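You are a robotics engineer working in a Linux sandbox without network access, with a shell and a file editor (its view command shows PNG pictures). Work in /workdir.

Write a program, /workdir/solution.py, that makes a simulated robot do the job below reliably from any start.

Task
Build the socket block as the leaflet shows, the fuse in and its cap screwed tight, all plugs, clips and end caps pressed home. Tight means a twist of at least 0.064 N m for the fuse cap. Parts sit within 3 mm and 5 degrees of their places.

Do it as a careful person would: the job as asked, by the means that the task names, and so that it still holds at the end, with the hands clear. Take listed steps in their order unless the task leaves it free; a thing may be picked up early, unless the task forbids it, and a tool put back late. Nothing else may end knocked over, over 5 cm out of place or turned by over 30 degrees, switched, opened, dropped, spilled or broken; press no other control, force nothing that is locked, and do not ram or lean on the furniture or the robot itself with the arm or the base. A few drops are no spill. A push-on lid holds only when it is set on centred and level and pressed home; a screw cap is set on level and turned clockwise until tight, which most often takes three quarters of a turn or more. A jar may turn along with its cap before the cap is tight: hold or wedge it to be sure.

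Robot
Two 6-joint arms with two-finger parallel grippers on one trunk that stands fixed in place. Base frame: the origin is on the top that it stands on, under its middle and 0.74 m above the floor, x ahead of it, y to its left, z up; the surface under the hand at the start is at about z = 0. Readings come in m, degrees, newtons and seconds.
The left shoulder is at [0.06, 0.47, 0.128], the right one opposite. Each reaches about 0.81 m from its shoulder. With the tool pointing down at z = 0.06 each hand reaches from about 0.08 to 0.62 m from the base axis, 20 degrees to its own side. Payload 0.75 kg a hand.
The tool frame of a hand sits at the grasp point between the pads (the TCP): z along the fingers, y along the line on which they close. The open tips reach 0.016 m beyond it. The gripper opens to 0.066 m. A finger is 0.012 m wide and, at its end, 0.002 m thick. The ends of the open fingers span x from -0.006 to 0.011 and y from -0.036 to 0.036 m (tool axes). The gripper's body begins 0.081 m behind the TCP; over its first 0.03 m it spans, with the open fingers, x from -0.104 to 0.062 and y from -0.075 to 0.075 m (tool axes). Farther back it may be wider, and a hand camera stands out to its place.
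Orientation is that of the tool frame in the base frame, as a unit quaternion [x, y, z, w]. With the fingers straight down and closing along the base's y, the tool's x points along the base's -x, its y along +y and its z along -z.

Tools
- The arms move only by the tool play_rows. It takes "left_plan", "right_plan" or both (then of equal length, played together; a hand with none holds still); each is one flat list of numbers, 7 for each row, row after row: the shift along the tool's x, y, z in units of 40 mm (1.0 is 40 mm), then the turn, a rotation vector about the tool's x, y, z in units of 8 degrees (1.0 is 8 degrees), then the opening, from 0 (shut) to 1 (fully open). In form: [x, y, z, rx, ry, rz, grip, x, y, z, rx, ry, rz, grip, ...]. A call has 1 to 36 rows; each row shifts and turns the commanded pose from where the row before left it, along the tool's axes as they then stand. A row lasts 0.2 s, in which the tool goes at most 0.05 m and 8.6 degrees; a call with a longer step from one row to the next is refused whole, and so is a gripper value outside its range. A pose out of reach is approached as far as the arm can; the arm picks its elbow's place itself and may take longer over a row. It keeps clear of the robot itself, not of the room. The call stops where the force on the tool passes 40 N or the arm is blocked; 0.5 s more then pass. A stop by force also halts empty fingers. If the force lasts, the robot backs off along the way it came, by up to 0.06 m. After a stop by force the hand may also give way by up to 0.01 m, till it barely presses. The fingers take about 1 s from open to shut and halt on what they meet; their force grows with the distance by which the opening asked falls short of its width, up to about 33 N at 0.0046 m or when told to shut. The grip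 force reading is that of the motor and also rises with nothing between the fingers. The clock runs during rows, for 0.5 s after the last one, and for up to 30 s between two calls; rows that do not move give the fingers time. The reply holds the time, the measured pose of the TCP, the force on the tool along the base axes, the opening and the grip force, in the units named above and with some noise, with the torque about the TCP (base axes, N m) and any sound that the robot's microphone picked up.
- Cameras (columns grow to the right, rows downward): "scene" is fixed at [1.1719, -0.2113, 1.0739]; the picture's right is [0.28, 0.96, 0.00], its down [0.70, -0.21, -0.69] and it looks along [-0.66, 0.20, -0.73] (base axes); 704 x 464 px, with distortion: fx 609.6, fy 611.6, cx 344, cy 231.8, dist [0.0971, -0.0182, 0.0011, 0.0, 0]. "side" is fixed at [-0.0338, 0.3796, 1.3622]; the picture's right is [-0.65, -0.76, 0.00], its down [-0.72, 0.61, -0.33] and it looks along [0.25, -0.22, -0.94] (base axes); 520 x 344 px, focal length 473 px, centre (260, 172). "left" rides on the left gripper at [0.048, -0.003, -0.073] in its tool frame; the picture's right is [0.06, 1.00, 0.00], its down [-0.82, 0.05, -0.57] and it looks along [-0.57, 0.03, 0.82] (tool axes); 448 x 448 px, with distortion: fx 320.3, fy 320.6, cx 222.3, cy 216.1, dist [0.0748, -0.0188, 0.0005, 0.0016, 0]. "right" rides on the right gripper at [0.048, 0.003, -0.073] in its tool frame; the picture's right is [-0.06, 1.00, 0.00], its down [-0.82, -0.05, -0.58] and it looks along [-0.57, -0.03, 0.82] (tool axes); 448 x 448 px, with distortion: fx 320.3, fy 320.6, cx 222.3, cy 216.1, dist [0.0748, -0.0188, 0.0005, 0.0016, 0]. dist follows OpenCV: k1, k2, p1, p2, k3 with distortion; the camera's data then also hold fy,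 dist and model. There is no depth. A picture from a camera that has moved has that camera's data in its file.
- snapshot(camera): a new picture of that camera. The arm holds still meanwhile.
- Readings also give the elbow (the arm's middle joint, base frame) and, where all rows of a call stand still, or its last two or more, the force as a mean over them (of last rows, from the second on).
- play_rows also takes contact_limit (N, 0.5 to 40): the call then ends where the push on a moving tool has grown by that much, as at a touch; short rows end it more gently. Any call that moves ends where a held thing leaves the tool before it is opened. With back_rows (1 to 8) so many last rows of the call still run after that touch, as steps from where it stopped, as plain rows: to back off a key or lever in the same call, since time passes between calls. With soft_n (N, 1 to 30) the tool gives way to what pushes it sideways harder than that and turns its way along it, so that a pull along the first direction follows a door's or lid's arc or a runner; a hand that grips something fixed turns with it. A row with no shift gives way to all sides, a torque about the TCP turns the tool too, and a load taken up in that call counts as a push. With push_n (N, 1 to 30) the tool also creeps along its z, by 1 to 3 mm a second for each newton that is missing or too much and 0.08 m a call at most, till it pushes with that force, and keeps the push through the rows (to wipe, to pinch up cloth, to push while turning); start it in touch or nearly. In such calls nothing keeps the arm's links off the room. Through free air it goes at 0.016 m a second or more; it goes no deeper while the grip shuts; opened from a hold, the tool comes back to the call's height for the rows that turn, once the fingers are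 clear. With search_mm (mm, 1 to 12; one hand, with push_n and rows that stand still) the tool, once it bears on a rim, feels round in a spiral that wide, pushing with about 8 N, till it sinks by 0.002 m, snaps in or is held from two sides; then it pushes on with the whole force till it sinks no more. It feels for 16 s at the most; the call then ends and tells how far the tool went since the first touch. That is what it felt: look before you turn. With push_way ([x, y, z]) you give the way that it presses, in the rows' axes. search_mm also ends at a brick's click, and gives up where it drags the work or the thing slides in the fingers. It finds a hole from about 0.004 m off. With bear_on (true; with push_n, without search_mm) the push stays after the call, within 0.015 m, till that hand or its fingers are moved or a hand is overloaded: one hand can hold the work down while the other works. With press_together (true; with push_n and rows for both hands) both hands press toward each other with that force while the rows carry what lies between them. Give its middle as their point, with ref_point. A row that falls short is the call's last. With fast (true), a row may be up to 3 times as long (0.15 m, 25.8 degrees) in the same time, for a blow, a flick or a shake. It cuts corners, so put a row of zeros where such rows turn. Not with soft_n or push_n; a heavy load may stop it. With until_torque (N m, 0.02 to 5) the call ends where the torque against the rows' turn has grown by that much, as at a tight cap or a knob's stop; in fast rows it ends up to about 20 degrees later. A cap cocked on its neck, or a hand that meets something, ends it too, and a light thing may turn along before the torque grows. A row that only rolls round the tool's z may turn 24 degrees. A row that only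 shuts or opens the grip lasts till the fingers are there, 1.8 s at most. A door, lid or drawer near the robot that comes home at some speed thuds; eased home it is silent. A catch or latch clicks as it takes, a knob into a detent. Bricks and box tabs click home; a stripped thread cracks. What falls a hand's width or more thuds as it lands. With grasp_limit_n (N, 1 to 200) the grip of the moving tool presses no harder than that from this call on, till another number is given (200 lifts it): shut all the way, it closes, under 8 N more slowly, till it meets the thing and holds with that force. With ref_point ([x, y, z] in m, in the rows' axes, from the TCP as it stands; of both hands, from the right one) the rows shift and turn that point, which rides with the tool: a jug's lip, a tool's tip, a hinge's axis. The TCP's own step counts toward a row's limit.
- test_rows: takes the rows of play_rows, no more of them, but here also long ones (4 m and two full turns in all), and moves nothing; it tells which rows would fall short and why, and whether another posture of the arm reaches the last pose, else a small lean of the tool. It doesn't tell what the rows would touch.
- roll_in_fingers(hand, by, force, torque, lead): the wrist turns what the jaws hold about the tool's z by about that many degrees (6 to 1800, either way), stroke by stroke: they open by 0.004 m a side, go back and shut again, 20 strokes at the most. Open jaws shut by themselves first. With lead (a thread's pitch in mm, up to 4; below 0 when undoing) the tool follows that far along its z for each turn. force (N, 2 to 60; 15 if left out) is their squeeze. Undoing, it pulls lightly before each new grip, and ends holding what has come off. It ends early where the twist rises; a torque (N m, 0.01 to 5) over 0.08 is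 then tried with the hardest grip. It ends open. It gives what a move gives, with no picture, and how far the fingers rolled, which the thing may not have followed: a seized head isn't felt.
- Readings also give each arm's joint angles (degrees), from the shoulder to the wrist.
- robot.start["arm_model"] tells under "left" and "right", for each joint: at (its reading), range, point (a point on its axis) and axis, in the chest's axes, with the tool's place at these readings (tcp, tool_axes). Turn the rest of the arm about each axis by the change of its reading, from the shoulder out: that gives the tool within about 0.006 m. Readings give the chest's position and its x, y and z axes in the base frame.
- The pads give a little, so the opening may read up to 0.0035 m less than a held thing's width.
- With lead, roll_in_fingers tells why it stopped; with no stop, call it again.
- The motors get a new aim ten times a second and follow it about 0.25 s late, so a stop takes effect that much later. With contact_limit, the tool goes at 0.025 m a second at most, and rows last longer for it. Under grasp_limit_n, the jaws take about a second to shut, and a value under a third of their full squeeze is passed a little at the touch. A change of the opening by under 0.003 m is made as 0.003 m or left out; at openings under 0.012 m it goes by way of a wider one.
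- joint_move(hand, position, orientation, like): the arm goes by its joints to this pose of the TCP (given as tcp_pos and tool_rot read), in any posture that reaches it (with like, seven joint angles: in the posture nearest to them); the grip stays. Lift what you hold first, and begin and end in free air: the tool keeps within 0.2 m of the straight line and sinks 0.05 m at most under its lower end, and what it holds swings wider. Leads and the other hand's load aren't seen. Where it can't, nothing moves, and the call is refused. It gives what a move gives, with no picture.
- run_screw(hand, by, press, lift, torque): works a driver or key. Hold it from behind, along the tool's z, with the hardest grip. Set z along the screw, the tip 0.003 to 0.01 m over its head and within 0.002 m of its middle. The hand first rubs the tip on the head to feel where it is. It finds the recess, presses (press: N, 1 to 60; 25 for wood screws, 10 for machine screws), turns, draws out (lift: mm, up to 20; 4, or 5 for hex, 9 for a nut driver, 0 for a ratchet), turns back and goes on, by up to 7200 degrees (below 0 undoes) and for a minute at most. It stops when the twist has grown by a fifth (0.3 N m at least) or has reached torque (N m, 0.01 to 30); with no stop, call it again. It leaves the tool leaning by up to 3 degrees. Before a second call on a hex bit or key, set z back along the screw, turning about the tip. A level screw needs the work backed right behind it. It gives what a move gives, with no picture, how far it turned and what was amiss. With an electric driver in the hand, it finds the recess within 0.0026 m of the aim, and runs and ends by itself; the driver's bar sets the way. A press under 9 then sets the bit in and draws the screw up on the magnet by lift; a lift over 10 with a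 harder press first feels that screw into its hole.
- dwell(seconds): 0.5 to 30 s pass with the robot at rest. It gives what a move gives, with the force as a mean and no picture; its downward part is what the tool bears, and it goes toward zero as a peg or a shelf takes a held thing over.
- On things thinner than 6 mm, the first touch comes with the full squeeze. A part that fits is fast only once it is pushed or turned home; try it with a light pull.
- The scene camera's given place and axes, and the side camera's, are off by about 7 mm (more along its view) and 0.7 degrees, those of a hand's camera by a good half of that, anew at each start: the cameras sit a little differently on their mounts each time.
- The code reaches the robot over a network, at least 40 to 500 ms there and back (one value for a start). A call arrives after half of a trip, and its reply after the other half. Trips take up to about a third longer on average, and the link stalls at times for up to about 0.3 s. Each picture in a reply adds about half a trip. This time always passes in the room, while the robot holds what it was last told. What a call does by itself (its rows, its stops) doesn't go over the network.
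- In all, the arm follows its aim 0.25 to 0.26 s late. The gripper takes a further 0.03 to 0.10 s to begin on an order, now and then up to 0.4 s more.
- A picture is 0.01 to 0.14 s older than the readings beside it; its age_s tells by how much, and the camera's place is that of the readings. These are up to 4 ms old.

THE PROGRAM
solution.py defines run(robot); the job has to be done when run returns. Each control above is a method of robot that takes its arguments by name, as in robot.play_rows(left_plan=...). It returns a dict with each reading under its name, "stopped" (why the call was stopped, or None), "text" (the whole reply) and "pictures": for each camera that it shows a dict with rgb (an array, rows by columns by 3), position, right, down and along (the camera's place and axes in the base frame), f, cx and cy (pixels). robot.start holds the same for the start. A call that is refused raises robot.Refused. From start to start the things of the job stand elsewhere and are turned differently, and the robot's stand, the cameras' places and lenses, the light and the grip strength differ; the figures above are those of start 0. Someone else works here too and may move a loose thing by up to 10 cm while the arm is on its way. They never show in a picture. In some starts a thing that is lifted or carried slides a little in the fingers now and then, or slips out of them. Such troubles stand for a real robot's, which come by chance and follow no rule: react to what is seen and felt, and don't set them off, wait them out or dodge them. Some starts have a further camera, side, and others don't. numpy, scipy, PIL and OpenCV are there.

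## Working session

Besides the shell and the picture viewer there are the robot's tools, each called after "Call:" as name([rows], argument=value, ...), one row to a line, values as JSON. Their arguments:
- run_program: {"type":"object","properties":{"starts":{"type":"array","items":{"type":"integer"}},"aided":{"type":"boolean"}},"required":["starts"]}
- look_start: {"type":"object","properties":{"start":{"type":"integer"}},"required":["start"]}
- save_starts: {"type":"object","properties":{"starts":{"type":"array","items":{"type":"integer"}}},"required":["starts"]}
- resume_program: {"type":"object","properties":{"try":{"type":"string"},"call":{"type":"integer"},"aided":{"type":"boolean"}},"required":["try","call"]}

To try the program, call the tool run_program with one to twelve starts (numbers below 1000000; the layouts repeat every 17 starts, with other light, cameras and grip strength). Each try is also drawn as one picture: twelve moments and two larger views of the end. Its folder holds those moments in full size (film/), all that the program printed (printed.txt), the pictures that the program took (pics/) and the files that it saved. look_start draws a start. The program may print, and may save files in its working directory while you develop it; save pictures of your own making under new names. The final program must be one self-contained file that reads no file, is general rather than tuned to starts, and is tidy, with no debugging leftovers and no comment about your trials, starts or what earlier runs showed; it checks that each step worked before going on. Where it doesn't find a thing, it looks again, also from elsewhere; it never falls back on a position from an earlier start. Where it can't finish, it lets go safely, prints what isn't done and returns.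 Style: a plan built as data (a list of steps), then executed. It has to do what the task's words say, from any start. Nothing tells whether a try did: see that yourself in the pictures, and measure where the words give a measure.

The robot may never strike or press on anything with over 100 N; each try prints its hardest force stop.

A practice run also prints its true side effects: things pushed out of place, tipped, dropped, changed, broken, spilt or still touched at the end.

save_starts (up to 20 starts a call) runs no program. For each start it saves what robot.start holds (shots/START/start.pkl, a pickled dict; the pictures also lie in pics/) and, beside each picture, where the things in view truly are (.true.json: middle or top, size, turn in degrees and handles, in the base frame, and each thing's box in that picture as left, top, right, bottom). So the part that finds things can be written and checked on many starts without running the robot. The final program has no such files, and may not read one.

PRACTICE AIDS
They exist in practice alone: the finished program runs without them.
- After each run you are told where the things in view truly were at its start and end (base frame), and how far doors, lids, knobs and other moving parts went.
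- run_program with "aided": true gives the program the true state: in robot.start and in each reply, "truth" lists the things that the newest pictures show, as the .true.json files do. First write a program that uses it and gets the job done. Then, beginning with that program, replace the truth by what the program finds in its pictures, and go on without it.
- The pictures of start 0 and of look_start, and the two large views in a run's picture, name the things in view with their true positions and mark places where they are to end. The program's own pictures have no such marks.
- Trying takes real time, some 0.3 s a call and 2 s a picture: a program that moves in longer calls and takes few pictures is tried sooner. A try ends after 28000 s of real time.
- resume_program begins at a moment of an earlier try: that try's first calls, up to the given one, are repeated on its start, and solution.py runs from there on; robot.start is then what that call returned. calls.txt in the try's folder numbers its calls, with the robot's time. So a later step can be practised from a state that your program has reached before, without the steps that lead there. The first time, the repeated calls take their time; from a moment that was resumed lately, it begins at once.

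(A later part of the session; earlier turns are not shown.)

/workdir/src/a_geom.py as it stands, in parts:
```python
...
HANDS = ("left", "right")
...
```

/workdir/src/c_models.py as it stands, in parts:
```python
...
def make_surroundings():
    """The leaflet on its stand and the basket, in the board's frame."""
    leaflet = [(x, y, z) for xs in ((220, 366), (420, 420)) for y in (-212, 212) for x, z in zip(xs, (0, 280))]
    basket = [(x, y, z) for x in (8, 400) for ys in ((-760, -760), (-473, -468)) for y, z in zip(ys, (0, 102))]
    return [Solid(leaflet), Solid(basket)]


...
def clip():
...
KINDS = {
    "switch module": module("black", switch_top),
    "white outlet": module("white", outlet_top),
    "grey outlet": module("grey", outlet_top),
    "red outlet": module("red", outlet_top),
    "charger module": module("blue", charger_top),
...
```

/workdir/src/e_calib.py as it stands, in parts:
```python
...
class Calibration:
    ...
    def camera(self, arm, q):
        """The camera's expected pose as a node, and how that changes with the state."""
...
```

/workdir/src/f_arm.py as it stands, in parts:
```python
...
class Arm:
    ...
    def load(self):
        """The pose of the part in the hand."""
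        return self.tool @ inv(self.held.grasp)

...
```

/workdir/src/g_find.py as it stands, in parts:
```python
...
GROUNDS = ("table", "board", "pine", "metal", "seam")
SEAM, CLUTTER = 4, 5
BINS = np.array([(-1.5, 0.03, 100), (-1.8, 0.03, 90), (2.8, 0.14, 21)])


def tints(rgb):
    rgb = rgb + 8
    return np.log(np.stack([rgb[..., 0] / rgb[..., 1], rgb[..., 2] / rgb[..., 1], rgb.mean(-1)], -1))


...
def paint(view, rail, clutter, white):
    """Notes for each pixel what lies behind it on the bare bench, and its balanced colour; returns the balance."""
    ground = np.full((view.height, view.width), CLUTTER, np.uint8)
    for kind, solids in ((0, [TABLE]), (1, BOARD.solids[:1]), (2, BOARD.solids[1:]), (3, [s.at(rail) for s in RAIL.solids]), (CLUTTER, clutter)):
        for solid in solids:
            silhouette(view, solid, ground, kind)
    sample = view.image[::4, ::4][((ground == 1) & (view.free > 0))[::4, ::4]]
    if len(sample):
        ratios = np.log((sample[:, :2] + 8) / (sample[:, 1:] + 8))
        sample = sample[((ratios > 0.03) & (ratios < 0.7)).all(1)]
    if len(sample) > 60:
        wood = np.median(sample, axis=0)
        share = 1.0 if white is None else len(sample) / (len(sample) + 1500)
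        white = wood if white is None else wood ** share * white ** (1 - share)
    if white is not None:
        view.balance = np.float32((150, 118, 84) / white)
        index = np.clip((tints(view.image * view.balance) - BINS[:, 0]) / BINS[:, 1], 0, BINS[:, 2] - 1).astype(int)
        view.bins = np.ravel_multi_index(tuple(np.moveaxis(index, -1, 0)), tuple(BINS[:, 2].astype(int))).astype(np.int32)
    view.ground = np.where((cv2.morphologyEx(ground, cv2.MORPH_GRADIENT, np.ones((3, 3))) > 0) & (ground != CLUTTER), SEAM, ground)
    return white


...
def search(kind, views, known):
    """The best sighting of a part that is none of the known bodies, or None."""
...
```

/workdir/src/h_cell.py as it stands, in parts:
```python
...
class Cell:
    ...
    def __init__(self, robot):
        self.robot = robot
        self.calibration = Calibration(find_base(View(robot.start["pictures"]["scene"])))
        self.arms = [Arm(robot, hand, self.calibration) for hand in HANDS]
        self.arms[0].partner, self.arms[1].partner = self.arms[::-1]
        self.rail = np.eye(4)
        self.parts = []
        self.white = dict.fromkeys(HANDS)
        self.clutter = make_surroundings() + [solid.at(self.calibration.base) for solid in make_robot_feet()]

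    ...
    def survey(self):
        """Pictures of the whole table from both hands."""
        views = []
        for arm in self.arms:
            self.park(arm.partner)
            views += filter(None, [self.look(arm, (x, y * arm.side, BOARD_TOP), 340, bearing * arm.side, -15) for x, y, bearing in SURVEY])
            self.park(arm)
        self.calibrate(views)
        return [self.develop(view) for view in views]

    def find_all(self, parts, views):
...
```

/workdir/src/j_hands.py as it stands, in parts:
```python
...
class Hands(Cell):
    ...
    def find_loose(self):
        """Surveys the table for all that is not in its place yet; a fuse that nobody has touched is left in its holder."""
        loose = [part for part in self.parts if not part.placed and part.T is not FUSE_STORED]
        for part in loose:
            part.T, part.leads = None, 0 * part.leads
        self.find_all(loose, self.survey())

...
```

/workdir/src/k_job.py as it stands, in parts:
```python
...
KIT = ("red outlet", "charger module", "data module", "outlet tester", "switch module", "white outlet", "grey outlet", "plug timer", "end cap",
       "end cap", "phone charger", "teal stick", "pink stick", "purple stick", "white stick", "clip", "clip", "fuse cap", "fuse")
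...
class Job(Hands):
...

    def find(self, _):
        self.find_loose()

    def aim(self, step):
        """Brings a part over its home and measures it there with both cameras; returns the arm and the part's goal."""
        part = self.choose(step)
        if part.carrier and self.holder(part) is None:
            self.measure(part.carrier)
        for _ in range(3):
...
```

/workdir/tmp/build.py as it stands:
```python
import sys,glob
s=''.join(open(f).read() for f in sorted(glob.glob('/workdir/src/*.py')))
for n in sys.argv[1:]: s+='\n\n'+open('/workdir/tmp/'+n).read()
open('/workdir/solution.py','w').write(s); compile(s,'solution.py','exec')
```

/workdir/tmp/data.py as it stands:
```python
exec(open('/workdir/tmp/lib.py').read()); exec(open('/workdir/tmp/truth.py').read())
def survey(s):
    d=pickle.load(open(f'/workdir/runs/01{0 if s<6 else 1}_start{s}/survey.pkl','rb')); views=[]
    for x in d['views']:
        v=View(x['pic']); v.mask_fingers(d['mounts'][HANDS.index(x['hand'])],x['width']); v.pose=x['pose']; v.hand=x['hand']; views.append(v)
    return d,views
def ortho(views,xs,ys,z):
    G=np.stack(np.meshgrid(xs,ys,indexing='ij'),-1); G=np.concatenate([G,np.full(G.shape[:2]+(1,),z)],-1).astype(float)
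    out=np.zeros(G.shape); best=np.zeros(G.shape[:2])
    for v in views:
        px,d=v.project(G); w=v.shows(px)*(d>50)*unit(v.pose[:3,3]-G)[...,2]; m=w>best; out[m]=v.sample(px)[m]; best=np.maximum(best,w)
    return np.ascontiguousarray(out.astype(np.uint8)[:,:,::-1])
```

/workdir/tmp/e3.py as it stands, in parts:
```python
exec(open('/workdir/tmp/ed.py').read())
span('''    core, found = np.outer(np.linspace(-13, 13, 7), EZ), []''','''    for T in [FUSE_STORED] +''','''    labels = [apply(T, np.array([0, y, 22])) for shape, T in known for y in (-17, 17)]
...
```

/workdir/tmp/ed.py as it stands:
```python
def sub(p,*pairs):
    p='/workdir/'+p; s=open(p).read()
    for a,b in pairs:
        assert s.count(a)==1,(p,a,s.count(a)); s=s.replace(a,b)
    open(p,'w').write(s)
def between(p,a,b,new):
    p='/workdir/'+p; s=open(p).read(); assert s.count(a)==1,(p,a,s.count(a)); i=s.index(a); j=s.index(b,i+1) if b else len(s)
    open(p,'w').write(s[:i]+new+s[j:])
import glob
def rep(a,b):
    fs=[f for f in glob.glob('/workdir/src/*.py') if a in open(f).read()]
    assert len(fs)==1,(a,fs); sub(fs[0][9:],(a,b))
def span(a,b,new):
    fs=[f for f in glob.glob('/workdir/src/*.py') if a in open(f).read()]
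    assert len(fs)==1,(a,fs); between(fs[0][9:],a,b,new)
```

```bash
cd /workdir && export OMP_NUM_THREADS=1; cp -r src old/src5; cat tmp/truth.py; cat > tmp/t4.py <<'E'
exec(open('/workdir/tmp/data.py').read())
log=shots=note=lambda *a,**k:None
target=float(sys.argv[1])
for s in map(int,sys.argv[2:]):
    d,views=survey(s)
    clutter=make_surroundings()
    def develop():
        white=dict.fromkeys(HANDS)
        for v in views: white[v.hand]=paint(v,np.eye(4),clutter,white[v.hand])
        return white
    white=develop()
    if target:
        for v in views:
            v.image=np.minimum(v.image*np.float32(target/white[v.hand][0]),255)
        white=develop()
    known=[]; out=[]
    for name in KIT[:15]:
        f=search(KINDS[name],views,known)
        if f and f.quality>1.3: known.append((KINDS[name].shape,f.T))
        if KINDS[name].colour in('white','cream') or not f or f.quality<1.6: out.append(f"{name[:9]} {f.fill:.2f} {f.quality:.2f} {np.round(f.T[:2,3]).astype(int)}" if f else f'{name} NONE')
    print(s,int(white['left'][0]),int(white['right'][0]),' | '.join(out),flush=True)
E
(time python3 tmp/t4.py 0 15 3 > tmp/o1.txt) 2>&1 | grep real & python3 tmp/t4.py 200 15 3 > tmp/o2.txt; wait; cat tmp/o1.txt tmp/o2.txt
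```

```text
import re
SHIFT={4:-50,7:-50,8:-50,6:50,13:50}
TRUTH={}
for l in open('/workdir/tmp/all.txt'):
    if l.startswith('---'): s=int(l.split()[-1]); TRUTH[s]=[]; continue
    m=re.match(r'\s+(.*?)\s+\[(.*?)\] \[(.*?)\] yaw (\S+) tilt (\S+) \[(.*?)\]',l)
    if m:
        c=np.array(eval(m[2]))*1000-(315,35+SHIFT.get(s,0),0); TRUTH[s].append((m[1],c,float(m[4]),float(m[5])))
real	0m29.518s
15 189 131 switch mo 0.89 1.33 [-185  397] | white out 0.78 2.43 [147 231] | plug time 0.02 1.65 [171 389] | end cap 0.65 1.56 [153 -49] | phone cha 0.93 1.43 [-233  474] | white sti 0.52 1.76 [  90 -300]
3 145 137 switch mo 0.82 1.50 [-183  395] | white out 0.86 2.63 [180 379] | plug time 0.48 2.13 [ 20 296] | white sti 0.73 2.56 [  90 -300]
15 199 200 switch mo 0.89 1.34 [-185  397] | white out 0.76 2.37 [147 231] | plug time -0.01 1.60 [171 389] | phone cha 0.92 1.43 [-222  469] | white sti 0.50 1.81 [  90 -300]
3 197 199 white out 0.72 2.42 [180 379] | plug time 0.31 1.97 [ 20 296] | white sti 0.60 2.40 [  90 -300]
```

```bash
cd /workdir && export OMP_NUM_THREADS=1; python3 - <<'E'
import pickle
d=pickle.load(open('runs/011_start15/survey.pkl','rb')); print(d.keys()); print({k:v for k,v in d.items() if k not in('views',)})
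E
grep -n "def make_robot_feet" -A12 src/c_models.py; grep -n "blockers" src/f_arm.py
```

```text
dict_keys(['views', 'start', 'mounts', 'base', 'state', 'scene'])
{'start': {'stopped': None, 'text': 'time: 0.0\nleft_tcp_pos: [0.3577, 0.2177, 0.2223]\nleft_tool_rot: [0.001, 1.0, 0.005, -0.004]\nleft_ft_force: [0.1, 0.3, 0.2]\nleft_moment: [-0.01, 0.06, -0.01]\nleft_width: 0.066\nleft_gripper_force: 0.0\nleft_joint angles: [40.3, 6.5, 0.0, 83.0, 0.0, 91.3, 40.2]\nleft_elbow: [0.1308, 0.41, 0.4189]\nright_tcp_pos: [0.2788, -0.0794, 0.2564]\nright_tool_rot: [-0.001, 1.0, -0.006, -0.003]\nright_ft_force: [-0.1, -0.7, 0.1]\nright_moment: [0.02, 0.0, 0.0]\nright_width: 0.066\nright_gripper_force: 0.0\nright_joint angles: [60.7, 19.9, 0.0, 57.3, 0.0, 103.6, 60.6]\nright_elbow: [0.1372, -0.3319, 0.3901]\nchest position: [0.0, -0.0001, 0.1281]\nchest axes: [[1.0, 0.0, 0.0], [0.0, 1.0, 0.0], [0.0, 0.0, 1.0]]', 'time': 0.0, 'left_tcp_pos': [0.3577, 0.2177, 0.2223], 'left_tool_rot': [0.001, 1.0, 0.005, -0.004], 'left_ft_force': [0.1, 0.3, 0.2], 'left_moment': [-0.01, 0.06, -0.01], 'left_width': 0.066, 'left_gripper_force': 0.0, 'left_joint angles': [40.3, 6.5, 0.0, 83.0, 0.0, 91.3, 40.2], 'left_elbow': [0.1308, 0.41, 0.4189], 'right_tcp_pos': [0.2788, -0.0794, 0.2564], 'right_tool_rot': [-0.001, 1.0, -0.006, -0.003], 'right_ft_force': [-0.1, -0.7, 0.1], 'right_moment': [0.02, 0.0, 0.0], 'right_width': 0.066, 'right_gripper_force': 0.0, 'right_joint angles': [60.7, 19.9, 0.0, 57.3, 0.0, 103.6, 60.6], 'right_elbow': [0.1372, -0.3319, 0.3901], 'chest position': [0.0, -0.0001, 0.1281], 'chest axes': [[1.0, 0.0, 0.0], [0.0, 1.0, 0.0], [0.0, 0.0, 1.0]], 'truth': [{'name': 'switch module', 'centre': [0.47, -0.005, 0.033], 'size': [0.05, 0.05, 0.045], 'yaw': -90.0, 'tilt': 0, 'foot_top_z':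 [0.01, 0.055]}, {'name': 'white outlet module', 'centre': [0.462, 0.266, 0.03], 'size': [0.05, 0.05, 0.04], 'yaw': 111.0, 'tilt': 0, 'foot_top_z': [0.01, 0.05]}, {'name': 'grey outlet module', 'centre': [0.393, -0.181, 0.03], 'size': [0.05, 0.05, 0.04], 'yaw': -174.0, 'tilt': 0, 'foot_top_z': [0.01, 0.05]}, {'name': 'red outlet module', 'centre': [0.47, 0.075, 0.03], 'size': [0.05, 0.05, 0.04], 'yaw': -90.0, 'tilt': 0, 'foot_top_z': [0.01, 0.05]}, {'name': 'charger module', 'centre': [0.454, -0.099, 0.03], 'size': [0.05, 0.05, 0.04], 'yaw': 66.0, 'tilt': 0, 'foot_top_z': [0.01, 0.05]}, {'name': 'data module', 'centre': [0.465, 0.17, 0.03], 'size': [0.05, 0.05, 0.04], 'yaw': 129.0, 'tilt': 0, 'foot_top_z': [0.01, 0.05]}, {'name': 'fuse', 'centre': [0.375, -0.34, 0.028], 'size': [0.006, 0.006, 0.032], 'yaw': -90.0, 'tilt': 0, 'foot_top_z': [0.012, 0.044]}, {'name': 'end cap', 'centre': [0.214, 0.323, 0.019], 'size': [0.018, 0.058, 0.039], 'yaw': -144.0, 'tilt': 90, 'foot_top_z': [0.01, 0.028]}, {'name': 'end cap', 'centre': [0.333, 0.247, 0.019], 'size': [0.018, 0.058, 0.039], 'yaw': 68.0, 'tilt': 90, 'foot_top_z': [0.01, 0.028]}, {'name': 'fuse cap', 'centre': [0.508, -0.258, 0.02], 'size': [0.021, 0.021, 0.019], 'yaw': 114.0, 'tilt': 0, 'foot_top_z': [0.01, 0.029]}, {'name': 'cord clip', 'centre': [0.272, -0.365, 0.019], 'size': [0.018, 0.022, 0.027], 'yaw': 177.0, 'tilt': 90, 'foot_top_z': [0.01, 0.028]}, {'name': 'cord clip', 'centre': [0.435, -0.33, 0.019], 'size': [0.018, 0.022, 0.027], 'yaw': -87.0, 'tilt': 90, 'foot_top_z': [0.01, 0.028]}, {'name': 'outlet tester', 'centre': [0.255, 0.39, 0.044], 'size': [0.036, 0.032, 0.062], 'yaw': 0.0, 'tilt': 0, 'foot_top_z': [0.013, 0.075]}, {'name': 'plug timer', 'centre': [0.478, 0.421, 0.03], 'size': [0.042, 0.04, 0.058],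 'yaw': 114.0, 'tilt': 90, 'foot_top_z': [0.01, 0.05]}, {'name': 'phone charger', 'centre': [0.347, 0.347, 0.025], 'size': [0.032, 0.03, 0.058], 'yaw': 102.0, 'tilt': 90, 'foot_top_z': [0.01, 0.04]}, {'name': 'memory stick', 'centre': [0.24, -0.265, 0.042], 'size': [0.018, 0.009, 0.049], 'yaw': 0.0, 'tilt': 0, 'foot_top_z': [0.017, 0.066]}], 'pictures': {'scene': {'position': array([ 1.0455, -0.1152,  0.7095]), 'right': array([0.2408, 0.9706, 0.    ]), 'down': array([ 0.6028, -0.1496, -0.7838]), 'along': array([-0.7607,  0.1888, -0.621 ]), 'f': 597.0, 'cx': 344.0, 'cy': 231.8, 'fy': 599.0, 'dist': array([ 0.0971, -0.0182,  0.0011,  0.    ,  0.    ]), 'model': 'radial', 'age_s': 0.047, 'rgb': array([[[ 21,  20,  19],
        [ 21,  20,  19],
        [ 22,  21,  20],
        ...,
        [113, 110, 100],
        [112, 109,  99],
        [112, 106,  98]],

       [[ 21,  20,  19],
        [ 21,  20,  19],
        [ 19,  18,  17],
        ...,
        [112, 109,  97],
        [111, 108,  97],
        [110, 106,  96]],

       [[ 19,  17,  17],
        [ 19,  17,  16],
        [ 17,  15,  14],
        ...,
        [113, 110,  98],
        [113, 110,  98],
        [113, 109,  97]],

       ...,

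       [[111, 114,  89],
        [114, 117,  91],
        [115, 117,  91],
        ...,
        [ 58,  61,  55],
        [ 56,  60,  53],
        [ 55,  58,  51]],

       [[111, 115,  90],
        [112, 116,  90],
        [115, 118,  92],
        ...,
        [ 50,  46,  35],
        [ 49,  45,  33],
        [ 46,  43,  31]],

       [[112, 115,  90],
        [114, 117,  91],
        [116, 118,  93],
        ...,
        [ 51,  42,  26],
        [ 51,  43,  27],
        [ 48,  40,  24]]], shape=(464, 704, 3), dtype=uint8)}, 'right': {'position': array([ 0.2315, -0.0762,  0.3297]), 'right': array([ 0.0584,  0.9982, -0.013 ]), 'down': array([ 0.82  , -0.0405,  0.5708]), 'along': array([ 0.5692, -0.0439, -0.8209]), 'f': 320.3, 'cx': 222.3, 'cy': 216.1, 'fy': 320.6, 'dist': array([ 0.0748, -0.0188,  0.0005,  0.0016,  0.    ]), 'model': 'radial', 'age_s': 0.031, 'rgb': array([[[185, 151, 100],
        [170, 138,  90],
        [149, 118,  74],
        ...,
        [163, 129,  86],
        [162, 128,  84],
        [164, 130,  88]],

       [[181, 147,  98],
        [175, 142,  96],
        [156, 125,  81],
        ...,
        [166, 130,  87],
        [165, 131,  87],
        [162, 128,  86]],

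       [[184, 151, 101],
        [181, 148, 101],
        [162, 130,  86],
        ...,
        [166, 130,  87],
        [169, 134,  89],
        [166, 129,  86]],

       ...,

       [[  8,   6,   5],
        [  5,   5,   4],
        [  4,   5,   2],
        ...,
        [ 24,  22,  21],
        [ 24,  23,  21],
        [ 23,  22,  21]],

       [[  5,   5,   2],
        [  5,   5,   3],
        [  5,   5,   3],
        ...,
        [ 24,  21,  22],
        [ 22,  22,  20],
        [ 22,  21,  21]],

       [[  6,   7,   4],
        [  5,   5,   4],
        [  5,   4,   5],
        ...,
        [ 24,  23,  23],
        [ 24,  23,  20],
        [ 24,  22,  20]]], shape=(448, 448, 3), dtype=uint8)}, 'left': {'position': array([0.3113, 0.2145, 0.295 ]), 'right': array([-0.0585,  0.9983,  0.0094]), 'down': array([0.8218, 0.0428, 0.5682]), 'along': array([ 0.5668,  0.041 , -0.8229]), 'f': 320.3, 'cx': 222.3, 'cy': 216.1, 'fy': 320.6, 'dist': array([ 0.0748, -0.0188,  0.0005,  0.0016,  0.    ]), 'model': 'radial', 'age_s': 0.049, 'rgb': array([[[255, 255, 255],
        [255, 255, 255],
        [255, 255, 255],
        ...,
        [ 71,  49,  24],
        [ 74,  51,  28],
        [ 74,  50,  27]],

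       [[254, 254, 255],
        [255, 255, 255],
        [255, 255, 255],
        ...,
        [ 72,  50,  25],
        [ 74,  51,  28],
        [ 75,  51,  28]],

       [[255, 255, 255],
        [255, 255, 255],
        [254, 255, 254],
        ...,
        [ 75,  53,  28],
        [ 77,  54,  30],
        [ 76,  54,  29]],

       ...,

       [[ 50,  46,  40],
        [ 53,  47,  40],
        [ 51,  44,  34],
        ...,
        [ 19,  14,  10],
        [ 19,  14,  10],
        [ 20,  14,  10]],

       [[ 49,  45,  39],
        [ 52,  45,  38],
        [ 57,  49,  38],
        ...,
        [ 19,  13,  10],
        [ 19,  13,  10],
        [ 18,  12,   8]],

       [[ 51,  46,  41],
        [ 51,  45,  37],
        [ 63,  55,  42],
        ...,
        [ 18,  12,   9],
        [ 18,  11,   9],
        [ 17,  11,   8]]], shape=(448, 448, 3), dtype=uint8)}, 'side': {'position': array([ 0.0576, -0.1837,  1.0851]), 'right': array([ 0.8477, -0.5305,  0.    ]), 'down': array([-0.5096, -0.8143, -0.2779]), 'along': array([ 0.1474,  0.2356, -0.9606]), 'f': 419.2, 'cx': 260.0, 'cy': 172.0, 'age_s': 0.033, 'rgb': array([[[179,  90,  28],
        [178,  87,  23],
        [192,  99,  35],
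        ...,
        [106,  79,  63],
        [130, 112,  95],
        [103,  91,  74]],

       [[177,  89,  29],
        [174,  84,  23],
        [182,  91,  28],
        ...,
        [ 73,  38,  22],
        [ 96,  71,  55],
        [104,  87,  72]],

       [[175,  88,  29],
        [172,  83,  24],
        [173,  84,  23],
        ...,
        [ 67,  25,   6],
        [ 67,  34,  18],
        [ 76,  50,  36]],

       ...,

       [[123,  45,   0],
        [131,  50,   2],
        [139,  55,   6],
        ...,
        [150,  79,  49],
        [153,  82,  52],
        [153,  82,  52]],

       [[125,  46,   2],
        [130,  50,   4],
        [138,  55,   9],
        ...,
        [148,  77,  46],
        [148,  77,  46],
        [149,  78,  48]],

       [[128,  50,   6],
        [127,  47,   4],
        [135,  53,  10],
        ...,
        [147,  75,  44],
        [145,  74,  43],
        [145,  74,  44]]], shape=(344, 520, 3), dtype=uint8)}}, 'arm_model': {'left': {'at': [40.32, 6.46, 0.0, 83.04, 0.0, 91.25, 40.2], 'range': [[-175.0, 175.0], [-104.0, 70.0], [0.0, 0.0], [2.0, 178.0], [-175.0, 175.0], [-105.0, 126.0], [-175.0, 175.0]], 'point': [[0.06, 0.47, -0.048], [0.06, 0.47, 0.0], [0.06, 0.47, 0.0], [0.1308, 0.4099, 0.2914], [0.2833, 0.2805, 0.2932], [0.3596, 0.2158, 0.2941], [0.3585, 0.2166, 0.1893]], 'axis': [[0.0, 0.0, -1.0], [0.6471, 0.7624, 0.0], [0.0, 0.0, 0.0], [0.6471, 0.7624, 0.0], [-0.7624, 0.6471, -0.0088], [0.6471, 0.7624, 0.0], [0.01, -0.0085, 0.9999]], 'slides': [False, False, False, False, False, False, False], 'tcp': [0.3576, 0.2175, 0.0943], 'tool_axes': [[-1.0, 0.0014, 0.0092], [0.0014, 1.0, 0.0085], [-0.0092, 0.0085, -0.9999]]}, 'right': {'at': [60.73, 19.93, 0.0, 57.29, -0.01, 103.64, 60.61], 'range': [[-175.0, 175.0], [-104.0, 70.0], [0.0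, 0.0], [2.0, 178.0], [-175.0, 175.0], [-105.0, 126.0], [-175.0, 175.0]], 'point': [[0.06, -0.47, -0.048], [0.06, -0.47, 0.0], [0.06, -0.47, 0.0], [0.1374, -0.332, 0.2618], [0.2327, -0.1618, 0.306], [0.2804, -0.0768, 0.3281], [0.2797, -0.0781, 0.2234]], 'axis': [[0.0, 0.0, 1.0], [-0.8723, 0.489, 0.0], [0.0, 0.0, 0.0], [-0.8723, 0.489, 0.0], [0.4768, 0.8507, 0.2212], [-0.8723, 0.489, -0.0001], [-0.0072, -0.0131, -0.9999]], 'slides': [False, False, False, False, False, False, False], 'tcp': [0.2791, -0.0794, 0.1284], 'tool_axes': [[-1.0, -0.0012, 0.0064], [-0.0012, 0.9999, -0.0131], [-0.0064, -0.0131, -0.9999]]}}}, 'mounts': [array([[ 5.44046729e-02, -8.17457552e-01, -5.73413710e-01,
         4.84811407e+01],
       [ 9.98487628e-01,  3.99882099e-02,  3.77279586e-02,
        -2.16795018e+00],
       [-7.91121690e-03, -5.74599073e-01,  8.18396798e-01,
        -7.64861541e+01],
       [ 0.00000000e+00,  0.00000000e+00,  0.00000000e+00,
         1.00000000e+00]]), array([[-6.16211748e-02, -8.16086517e-01, -5.74635213e-01,
         4.91110068e+01],
       [ 9.98098867e-01, -4.96814658e-02, -3.64747059e-02,
         3.10874510e+00],
       [ 1.21779601e-03, -5.75790369e-01,  8.17596458e-01,
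        -7.77752571e+01],
       [ 0.00000000e+00,  0.00000000e+00,  0.00000000e+00,
         1.00000000e+00]])], 'base': array([[ 9.99997533e-01,  2.22138608e-03,  0.00000000e+00,
        -2.94749741e+02],
       [-2.22138608e-03,  9.99997533e-01,  0.00000000e+00,
        -3.45564442e+01],
       [ 0.00000000e+00,  0.00000000e+00,  1.00000000e+00,
         0.00000000e+00],
       [ 0.00000000e+00,  0.00000000e+00,  0.00000000e+00,
         1.00000000e+00]]), 'state': array([[-5.03093665e-01,  4.78903676e-01, -4.65389659e-01,
         8.15643624e-01, -1.47509396e+00,  2.05044828e-01,
         0.00000000e+00,  3.82668618e-03,  1.02624129e-01,
         1.41958355e-01,  2.38383064e-02,  0.00000000e+00,
         7.23778180e-02,  4.47731861e-01, -3.81625644e-01,
         4.33825438e-02, -2.17730459e-01,  1.08321606e-02,
        -2.35116732e+01,  1.73178096e-02,  7.90817906e-01,
         5.07026918e-02, -3.03599875e-01,  3.83107691e-01],
       [ 9.48788322e-02,  5.82698063e-02, -3.18394065e-01,
        -2.50222085e-01,  9.23802751e-02, -7.57294716e-01,
         0.00000000e+00, -5.47911485e-03, -5.00196116e-02,
        -9.09211476e-02,  4.05138869e-02,  0.00000000e+00,
         8.98333386e-02, -1.24150122e-02,  3.03364045e-01,
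         4.30169130e-04, -2.36806810e-01, -2.68222527e-02,
        -2.33194064e+01,  4.46883327e-01, -3.70327611e-01,
         9.07411517e-03,  3.59897009e-01,  1.73566816e-01]]), 'scene': {'position': array([ 1.0455, -0.1152,  0.7095]), 'right': array([0.2408, 0.9706, 0.    ]), 'down': array([ 0.6028, -0.1496, -0.7838]), 'along': array([-0.7607,  0.1888, -0.621 ]), 'f': 597.0, 'cx': 344.0, 'cy': 231.8, 'fy': 599.0, 'dist': array([ 0.0971, -0.0182,  0.0011,  0.    ,  0.    ]), 'model': 'radial', 'age_s': 0.039, 'rgb': array([[[145, 124, 110],
        [148, 127, 113],
        [149, 128, 113],
        ...,
        [113, 110,  99],
        [113, 110,  99],
        [113, 108,  98]],

       [[144, 124, 109],
        [146, 126, 112],
        [147, 128, 112],
        ...,
        [111, 108,  97],
        [111, 107,  97],
        [110, 105,  96]],

       [[145, 124, 110],
        [147, 127, 112],
        [147, 127, 111],
        ...,
        [111, 108,  97],
        [112, 109,  98],
        [112, 109,  97]],

       ...,

       [[111, 115,  89],
        [115, 118,  92],
        [115, 119,  92],
        ...,
        [ 56,  59,  54],
        [ 54,  57,  51],
        [ 55,  58,  51]],

       [[111, 115,  90],
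        [113, 116,  91],
        [114, 116,  90],
        ...,
        [ 48,  45,  35],
        [ 47,  44,  32],
        [ 48,  43,  32]],

       [[111, 114,  89],
        [114, 116,  90],
        [114, 118,  91],
        ...,
        [ 49,  42,  27],
        [ 52,  44,  29],
        [ 52,  43,  28]]], shape=(464, 704, 3), dtype=uint8)}}
79:def make_robot_feet():
80-    """The arms' plates and columns and the camera pole, in the base frame."""
81-    solids = [Solid(corners((-45, -55, 0), (80, 55, 45))), Solid(corners((-35, -40, 0), (65, 40, 700)))]
82-    for y in (-470, 470):
83-        for radius, top in ((121, 22), (70, 175)):
84-            rim = [(60 + radius * np.cos(a), y + radius * np.sin(a)) for a in np.radians(np.arange(30, 360, 60))]
85-            solids.append(Solid([(*p, z) for p in rim for z in (0, top)]))
86-    return solids
87-
88-
89-CUBE_TURNS = [R for R in (np.eye(3)[list(order)] * signs for order in itertools.permutations(range(3))
90-                          for signs in itertools.product((1, -1), repeat=3)) if np.linalg.det(R) > 0]
91-HALF_TURN = rot(EZ, 180)
220:        view.blockers = [] if self.partner.parked else [(Hand(self.partner.width), self.partner.tool)]
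```

```bash
cd /workdir && export OMP_NUM_THREADS=1; sed -i 's/clutter=make_surroundings()/clutter=make_surroundings()+[x.at(d["base"]) for x in make_robot_feet()]/' tmp/t4.py
python3 tmp/t4.py 0 15 3 12 > tmp/o1.txt & python3 tmp/t4.py 200 15 3 12 > tmp/o2.txt; wait; cat tmp/o1.txt tmp/o2.txt
python3 - <<'E'
exec(open('/workdir/tmp/ed.py').read())
rep('''        index = np.clip((tints(view.image * view.balance) - BINS[:, 0]) / BINS[:, 1], 0, BINS[:, 2] - 1).astype(int)
''','''        burnt = view.image[..., :2].min(-1) > 248
        ground[burnt & ((ground == 0) | (ground == 2)) & (view.balance[1] < 0.86)] = CLUTTER
        tint = np.where(burnt[..., None], BURNT, tints(view.image * view.balance))
        index = np.clip((tint - BINS[:, 0]) / BINS[:, 1], 0, BINS[:, 2] - 1).astype(int)
''')
rep('''SEAM, CLUTTER = 4, 5
''','''SEAM, CLUTTER = 4, 5
# The tint that stands in for a pixel that is too bright for the camera.
BURNT = np.array([0.015, -0.07, 5.43])
''')
E
echo; python3 tmp/t4.py 0 15 3 12 > tmp/o1.txt & python3 tmp/t4.py 200 15 3 12 > tmp/o2.txt; wait; cat tmp/o1.txt tmp/o2.txt
```

```text
15 189 131 white out 0.78 2.43 [147 231] | plug time 0.02 1.65 [171 389] | white sti 0.52 1.76 [  90 -300]
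3 145 137 white out 0.86 2.63 [180 379] | plug time 0.48 2.13 [ 20 296] | white sti 0.73 2.56 [  90 -300]
12 157 166 white out 0.77 2.52 [ 96 295] | plug time 0.31 2.00 [ 31 419] | white sti 0.68 2.46 [  90 -300]
15 199 200 white out 0.76 2.37 [147 231] | plug time -0.01 1.60 [171 389] | white sti 0.50 1.81 [  90 -300]
3 197 199 white out 0.72 2.42 [180 379] | plug time 0.31 1.97 [ 20 296] | white sti 0.60 2.40 [  90 -300]
12 199 199 white out 0.74 2.45 [ 96 295] | plug time -0.21 0.53 [ 32 414] | white sti 0.66 2.43 [  90 -300]

15 189 131 white out 0.77 2.42 [147 231] | plug time 0.44 2.07 [171 389] | white sti 0.52 1.76 [  90 -300]
3 145 137 white out 0.86 2.63 [180 379] | plug time 0.48 2.13 [ 20 296] | white sti 0.73 2.56 [  90 -300]
12 157 166 white out 0.76 2.51 [ 96 295] | plug time 0.41 2.10 [ 31 419] | white sti 0.68 2.46 [  90 -300]
15 199 200 white out 0.77 2.38 [147 231] | plug time 0.43 2.04 [171 389] | white sti 0.44 1.75 [  90 -300]
3 197 199 white out 0.71 2.42 [180 379] | plug time 0.36 2.02 [ 20 296] | white sti 0.61 2.41 [  90 -300]
12 199 199 white out 0.70 2.41 [ 96 295] | plug time 0.17 1.84 [ 31 419] | white sti 0.60 2.36 [  90 -300]
```

```bash
cd /workdir && export OMP_NUM_THREADS=1; python3 - <<'E'
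exec(open('/workdir/tmp/ed.py').read())
rep('''        """Pictures of the whole table from both hands."""
        views = []
''','''        """Pictures of the whole table from both hands, each time from other sides."""
        views, aside = [], (0, 35, -35)[self.surveys % 3]
        self.surveys += 1
''')
rep('''340, bearing * arm.side, -15) for''','''340, (bearing + aside) * arm.side, -15) for''')
rep('''        self.parts = []
        self.white''','''        self.parts, self.surveys = [], 0
        self.white''')
rep('''    def find(self, _):
        self.find_loose()
''','''    def find(self, _):
        """Surveys the table until the whole kit is found; what stays hidden is sought again when its turn comes."""
        for _ in range(3):
            missing = [part for part in self.parts if part.T is None]
            if missing:
                self.find_all(missing, self.survey())
            log("missing", [part.name for part in self.parts if part.T is None])
''')
E
grep -n "views += filter" src/h_cell.py; cat src/f_arm.py
```

```text
223:            views += filter(None, [self.look(arm, (x, y * arm.side, BOARD_TOP), 340, (bearing + aside) * arm.side, -15) for x, y, bearing in SURVEY])


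# ---------------------------------------------------------------- one arm

OPEN = 66.0


def read_pose(reply, hand):
    return pose(Rotation.from_quat(reply[hand + "_tool_rot"]).as_matrix(), 1000 * np.array(reply[hand + "_tcp_pos"], float))


class Arm:
    """Drives one arm in joint space, against the play that friction gives each joint."""
    PLAY = np.array([0.14, 0.52, 0.44, 0.13, 0.21, 0.19])
    PLAY_PER_LOAD = np.array([0, 0.08, 0, 0, 0, 0])
    SAG_PER_LOAD = np.array([0, -0.19, -0.1, -0.6, -0.5, 0])
    STIFFNESS = np.array([0.75, 4.6, 3.96, 0.175, 0.65, 0.18])
    WAIST = 76.2

    def __init__(self, robot, hand, calibration):
        start = robot.start
        self.robot, self.hand, self.calibration = robot, hand, calibration
        self.index, self.side = HANDS.index(hand), 1 if hand == "left" else -1
        self.chain = Chain(start["arm_model"][hand], pose(np.array(start["chest axes"], float).T,
                                                          1000 * np.array(start["chest position"], float)))
        self.limits = self.chain.limits + (6, -6)
        self.limits[0], self.limits[2, 0], self.limits[4, 0] = (2 - self.WAIST, self.WAIST - 2), 14, 14
        self.sounds, self.partner = collections.Counter(), None
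        self.note(start)
        self.command, self.opening = self.reading, OPEN
        self.centre, self.slack = np.zeros(6), self.PLAY
        view = View(start["pictures"][hand])
        self.given_mount = inv(self.reading) @ view.read
        self.mount = find_mount(view, self.given_mount, self.width).T
        self.held, self.parked = None, False
        self.calls = np.inf

    def take(self, reply):
        """Takes in the reply to a move; returns why the robot stopped, or None."""
        for arm in (self, self.partner):
            arm.hear(reply)
            arm.note(reply)
        stopped = reply["stopped"] or next((key for key in reply if "out of reach" in key), None)
        if stopped:
            log("STOPPED", self.hand, stopped)
            self.lose_aim()
        self.check_hold("left the tool" in str(stopped))
        self.partner.check_hold()
        return stopped

    def hear(self, reply):
        self.sounds.update(re.findall("snap|pop", str(reply.get("heard"))))

    @property
    def snaps(self):
        """How many more parts have been heard to snap in than to pop out."""
        return self.sounds["snap"] - self.sounds["pop"]

    def note(self, reply):
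        self.reply = reply
        self.reading = read_pose(reply, self.hand)
        self.q = self.chain.inverse(self.reading)
        self.width = 1000 * reply[self.hand + "_width"]

    @property
    def tool(self):
        return self.place(self.q)

    @property
    def load(self):
        """The pose of the part in the hand."""
        return self.tool @ inv(self.held.grasp)

    def place(self, q):
        return self.calibration.place(self, q)

    def solve(self, T):
        """The joint readings for a true pose of the tool; NaN where the arm cannot take it."""
        q = self.calibration.solve(self, T)
        inside = ((q > self.limits[:, 0]) & (q < self.limits[:, 1])).all(-1) & self.chain.allows(q)
        return np.where(inside[..., None], q, np.nan)

    def offset(self, q, way):
        """How far the joints' aim must lie from q for them to get there going this way."""
        loads = self.chain.loads(q)
        return self.centre + self.SAG_PER_LOAD * loads + way * (self.slack + self.PLAY_PER_LOAD * np.abs(loads))

    def send(self, commands):
        """Plays commanded poses, one row each; returns why the robot stopped, or None."""
        rows, poses, last = [], [], self.command
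        for T in commands:
            step = gap(T, last)
            count = max(1, int(np.ceil(max(norm(step[:3]) / 48, norm(step[3:]) / 8.3))))
            for goal in [moved(last, step * (k + 1) / count) for k in range(count)]:
                local = inv(last) @ goal
                rows.append([*local[:3, 3] / 40, *logv(local) / 8, self.opening / OPEN])
                poses.append(goal)
                last = goal
        for k in range(0, len(rows), 36):
            plan = [float(v) for row in rows[k:k + 36] for v in row]
            reply = self.robot.play_rows(**{self.hand + "_plan": plan})
            self.command, self.calls = poses[k:k + 36][-1], self.calls + 1
            stopped = self.take(reply)
            if stopped:
                return stopped
        return None

    def check_hold(self, gone=False):
        """Raises if a part has left the shut fingers."""
        part = self.held
        if part is not None and self.opening == 0 and (gone or self.width < 0.55 * 2 * part.kind.half.min()):
            part.lose(self.load)
            self.held = None
            raise Slip(f"the {part.name} slipped out of the {self.hand} hand")

    def lose_aim(self):
        """Notes that the robot may have changed the aims of both arms by itself."""
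        for arm in (self, self.partner):
            arm.command, arm.calls, arm.centre = arm.reading, np.inf, np.zeros(6)

    def regain_aim(self):
        """Tells the robot its aim outright, as the errors of relative rows add up over the calls; for free air only."""
        T = self.chain.forward(self.q + self.offset(self.q, 0) - self.centre)[0]
        with contextlib.suppress(self.robot.Refused):
            reply = self.robot.joint_move(hand=self.hand, position=(T[:3, 3] / 1000).tolist(), like=self.reply[self.hand + "_joint angles"],
                                          orientation=Rotation.from_matrix(T[:3, :3]).as_quat().tolist())
            self.command, self.calls, self.centre = T, 0, np.zeros(6)
            self.take(reply)

    def follow(self, path, still=0, force=None, against_play=1):
        """Takes the joints along a path, pressing with a force in newtons if one is given.

        against_play tells which joints are helped over their friction. After a move through free air the
        joints' offsets are measured anew.
        """
        commands, anchor = [], self.q
        for q in path:
            anchor = np.clip(anchor, q - 0.12, q + 0.12)
            way = against_play * (q - anchor) / 0.12
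            aim = q + self.offset(q, way) + (0 if force is None else self.lead(q, force))
            aim[0] = np.clip(aim[0], -self.WAIST, self.WAIST)
            commands.append(self.chain.forward(aim)[0])
        self.parked = False
        stopped = self.send(commands + commands[-1:] * still)
        note(way=way, force=force, goal=path[-1])
        if force is None and not stopped:
            error = np.clip(path[-1] - self.q, -1, 1)
            self.centre = np.clip(0.95 * self.centre + 0.6 * error, -1.3, 1.3)
            self.slack = np.clip(self.slack + 0.06 * way * error, 0.5 * self.PLAY, 2 * self.PLAY)
        return stopped

    def lead(self, q, force):
        """How far the joints' aim must lie ahead of them for the tool to press with this force."""
        local = self.calibration.base[:3, :3].T @ force
        return np.degrees(self.chain.jacobian(q)[:3].T @ local) / 1000 / self.STIFFNESS

    def bear_down(self, path, force):
        """Presses hard; the shoulder, which has the most friction, is led ahead so that it gives way together with the elbow."""
        return self.follow(np.add(path, (0, 0.45, 0, 0, 0, 0)), 1, force, np.array([1, 0, 0, 1, 1, 1]))

    def grip(self, opening):
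        self.opening = float(np.clip(opening, 12.5, OPEN)) if opening else 0.0
        self.send([self.command])

    def spaced(self, stops, pace=40.0, twist=8.0):
        """Joint angles along straight joint moves through the stops, at most pace apart."""
        path = []
        for a, b in zip(stops, stops[1:]):
            T = self.chain.forward(np.linspace(a, b, 7))[0]
            steps = np.array([gap(B, A) for A, B in zip(T, T[1:])])
            count = 6 * max(np.linalg.norm(steps[:, :3], axis=1).max() / pace, np.linalg.norm(steps[:, 3:], axis=1).max() / twist)
            path += list(np.linspace(a, b, int(count) + 2)[1:])

    def line(self, T, pace=10.0):
        """Joint angles along a straight move of the tool, as far as the arm reaches."""
        start = self.tool
        step = gap(T, start)
        count = int(max(norm(step[:3]) / pace, norm(step[3:]) / 5)) + 1
        path = self.calibration.solve(self, np.array([moved(start, step * (k + 1) / count) for k in range(count)]))
        path = path[np.cumsum(~(path[:, 2] > 8)) == 0]
        return path if len(path) else np.array([self.q])

    def settle(self, T, tolerance=0.6, tries=5, slack=(1, 1, 1)):
        """Brings the tool onto T by small corrections, unless something holds it back; slack widens the tolerance by axis."""
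        before, last, centre = np.inf, None, self.centre
        for k in range(tries):
            error = gap(T, self.tool)
            if max(norm(error[:3] / slack), 0.5 * norm(error[3:])) < tolerance * (1 + 0.15 * k):
                break
            if k > 1 and norm(error[:3]) > max(2.5, 0.8 * before) and error[:3] @ last[:3] > 0.8 * before ** 2:
                log("  BLOCKED", self.hand, error, self.reply[self.hand + "_ft_force"])
                self.centre = centre
                self.relax()
                return False
            before, last = norm(error[:3]), error
            self.follow(self.line(T, 40))
        return True

    def relax(self):
        self.follow([self.q], force=np.zeros(3))

    def solids(self, q=None):
        """The gripper and the forearm as obstacles."""
        q = self.q if q is None else q
        T = self.place(q)
        base = self.calibration.frames(self.calibration.state[self.index])[0]
        points = apply(base, self.chain.forward(q)[1])
        out = [solid.at(T) for solid in make_gripper(round(self.width))]
        for a, b in ((points[1], points[2]), (points[2], points[4])):
            out.append(Solid(corners((-45, -45, -40), (45, 45, norm(b - a) + 30))).at(pose(axes(b - a, np.cross(EZ, b - a)), a)))
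        return out

    def snap(self):
        """A picture from the hand camera, with the fingers masked, and the joint readings that go with it."""
        reply = self.robot.snapshot(camera=self.hand)
        self.hear(reply)
        self.partner.hear(reply)
        view = View(reply["pictures"][self.hand])
        view.blockers = [] if self.partner.parked else [(Hand(self.partner.width), self.partner.tool)]
        view.arm, view.q, view.opening = self, self.chain.inverse(view.read @ inv(self.given_mount)), self.width
        view.mask_fingers(self.mount, self.width)
        self.q = view.q
        return view
```

```bash
cd /workdir && python3 tmp/build.py dev.py x_b.py && tail -3 solution.py
```

```text
run=guarded(run)
```

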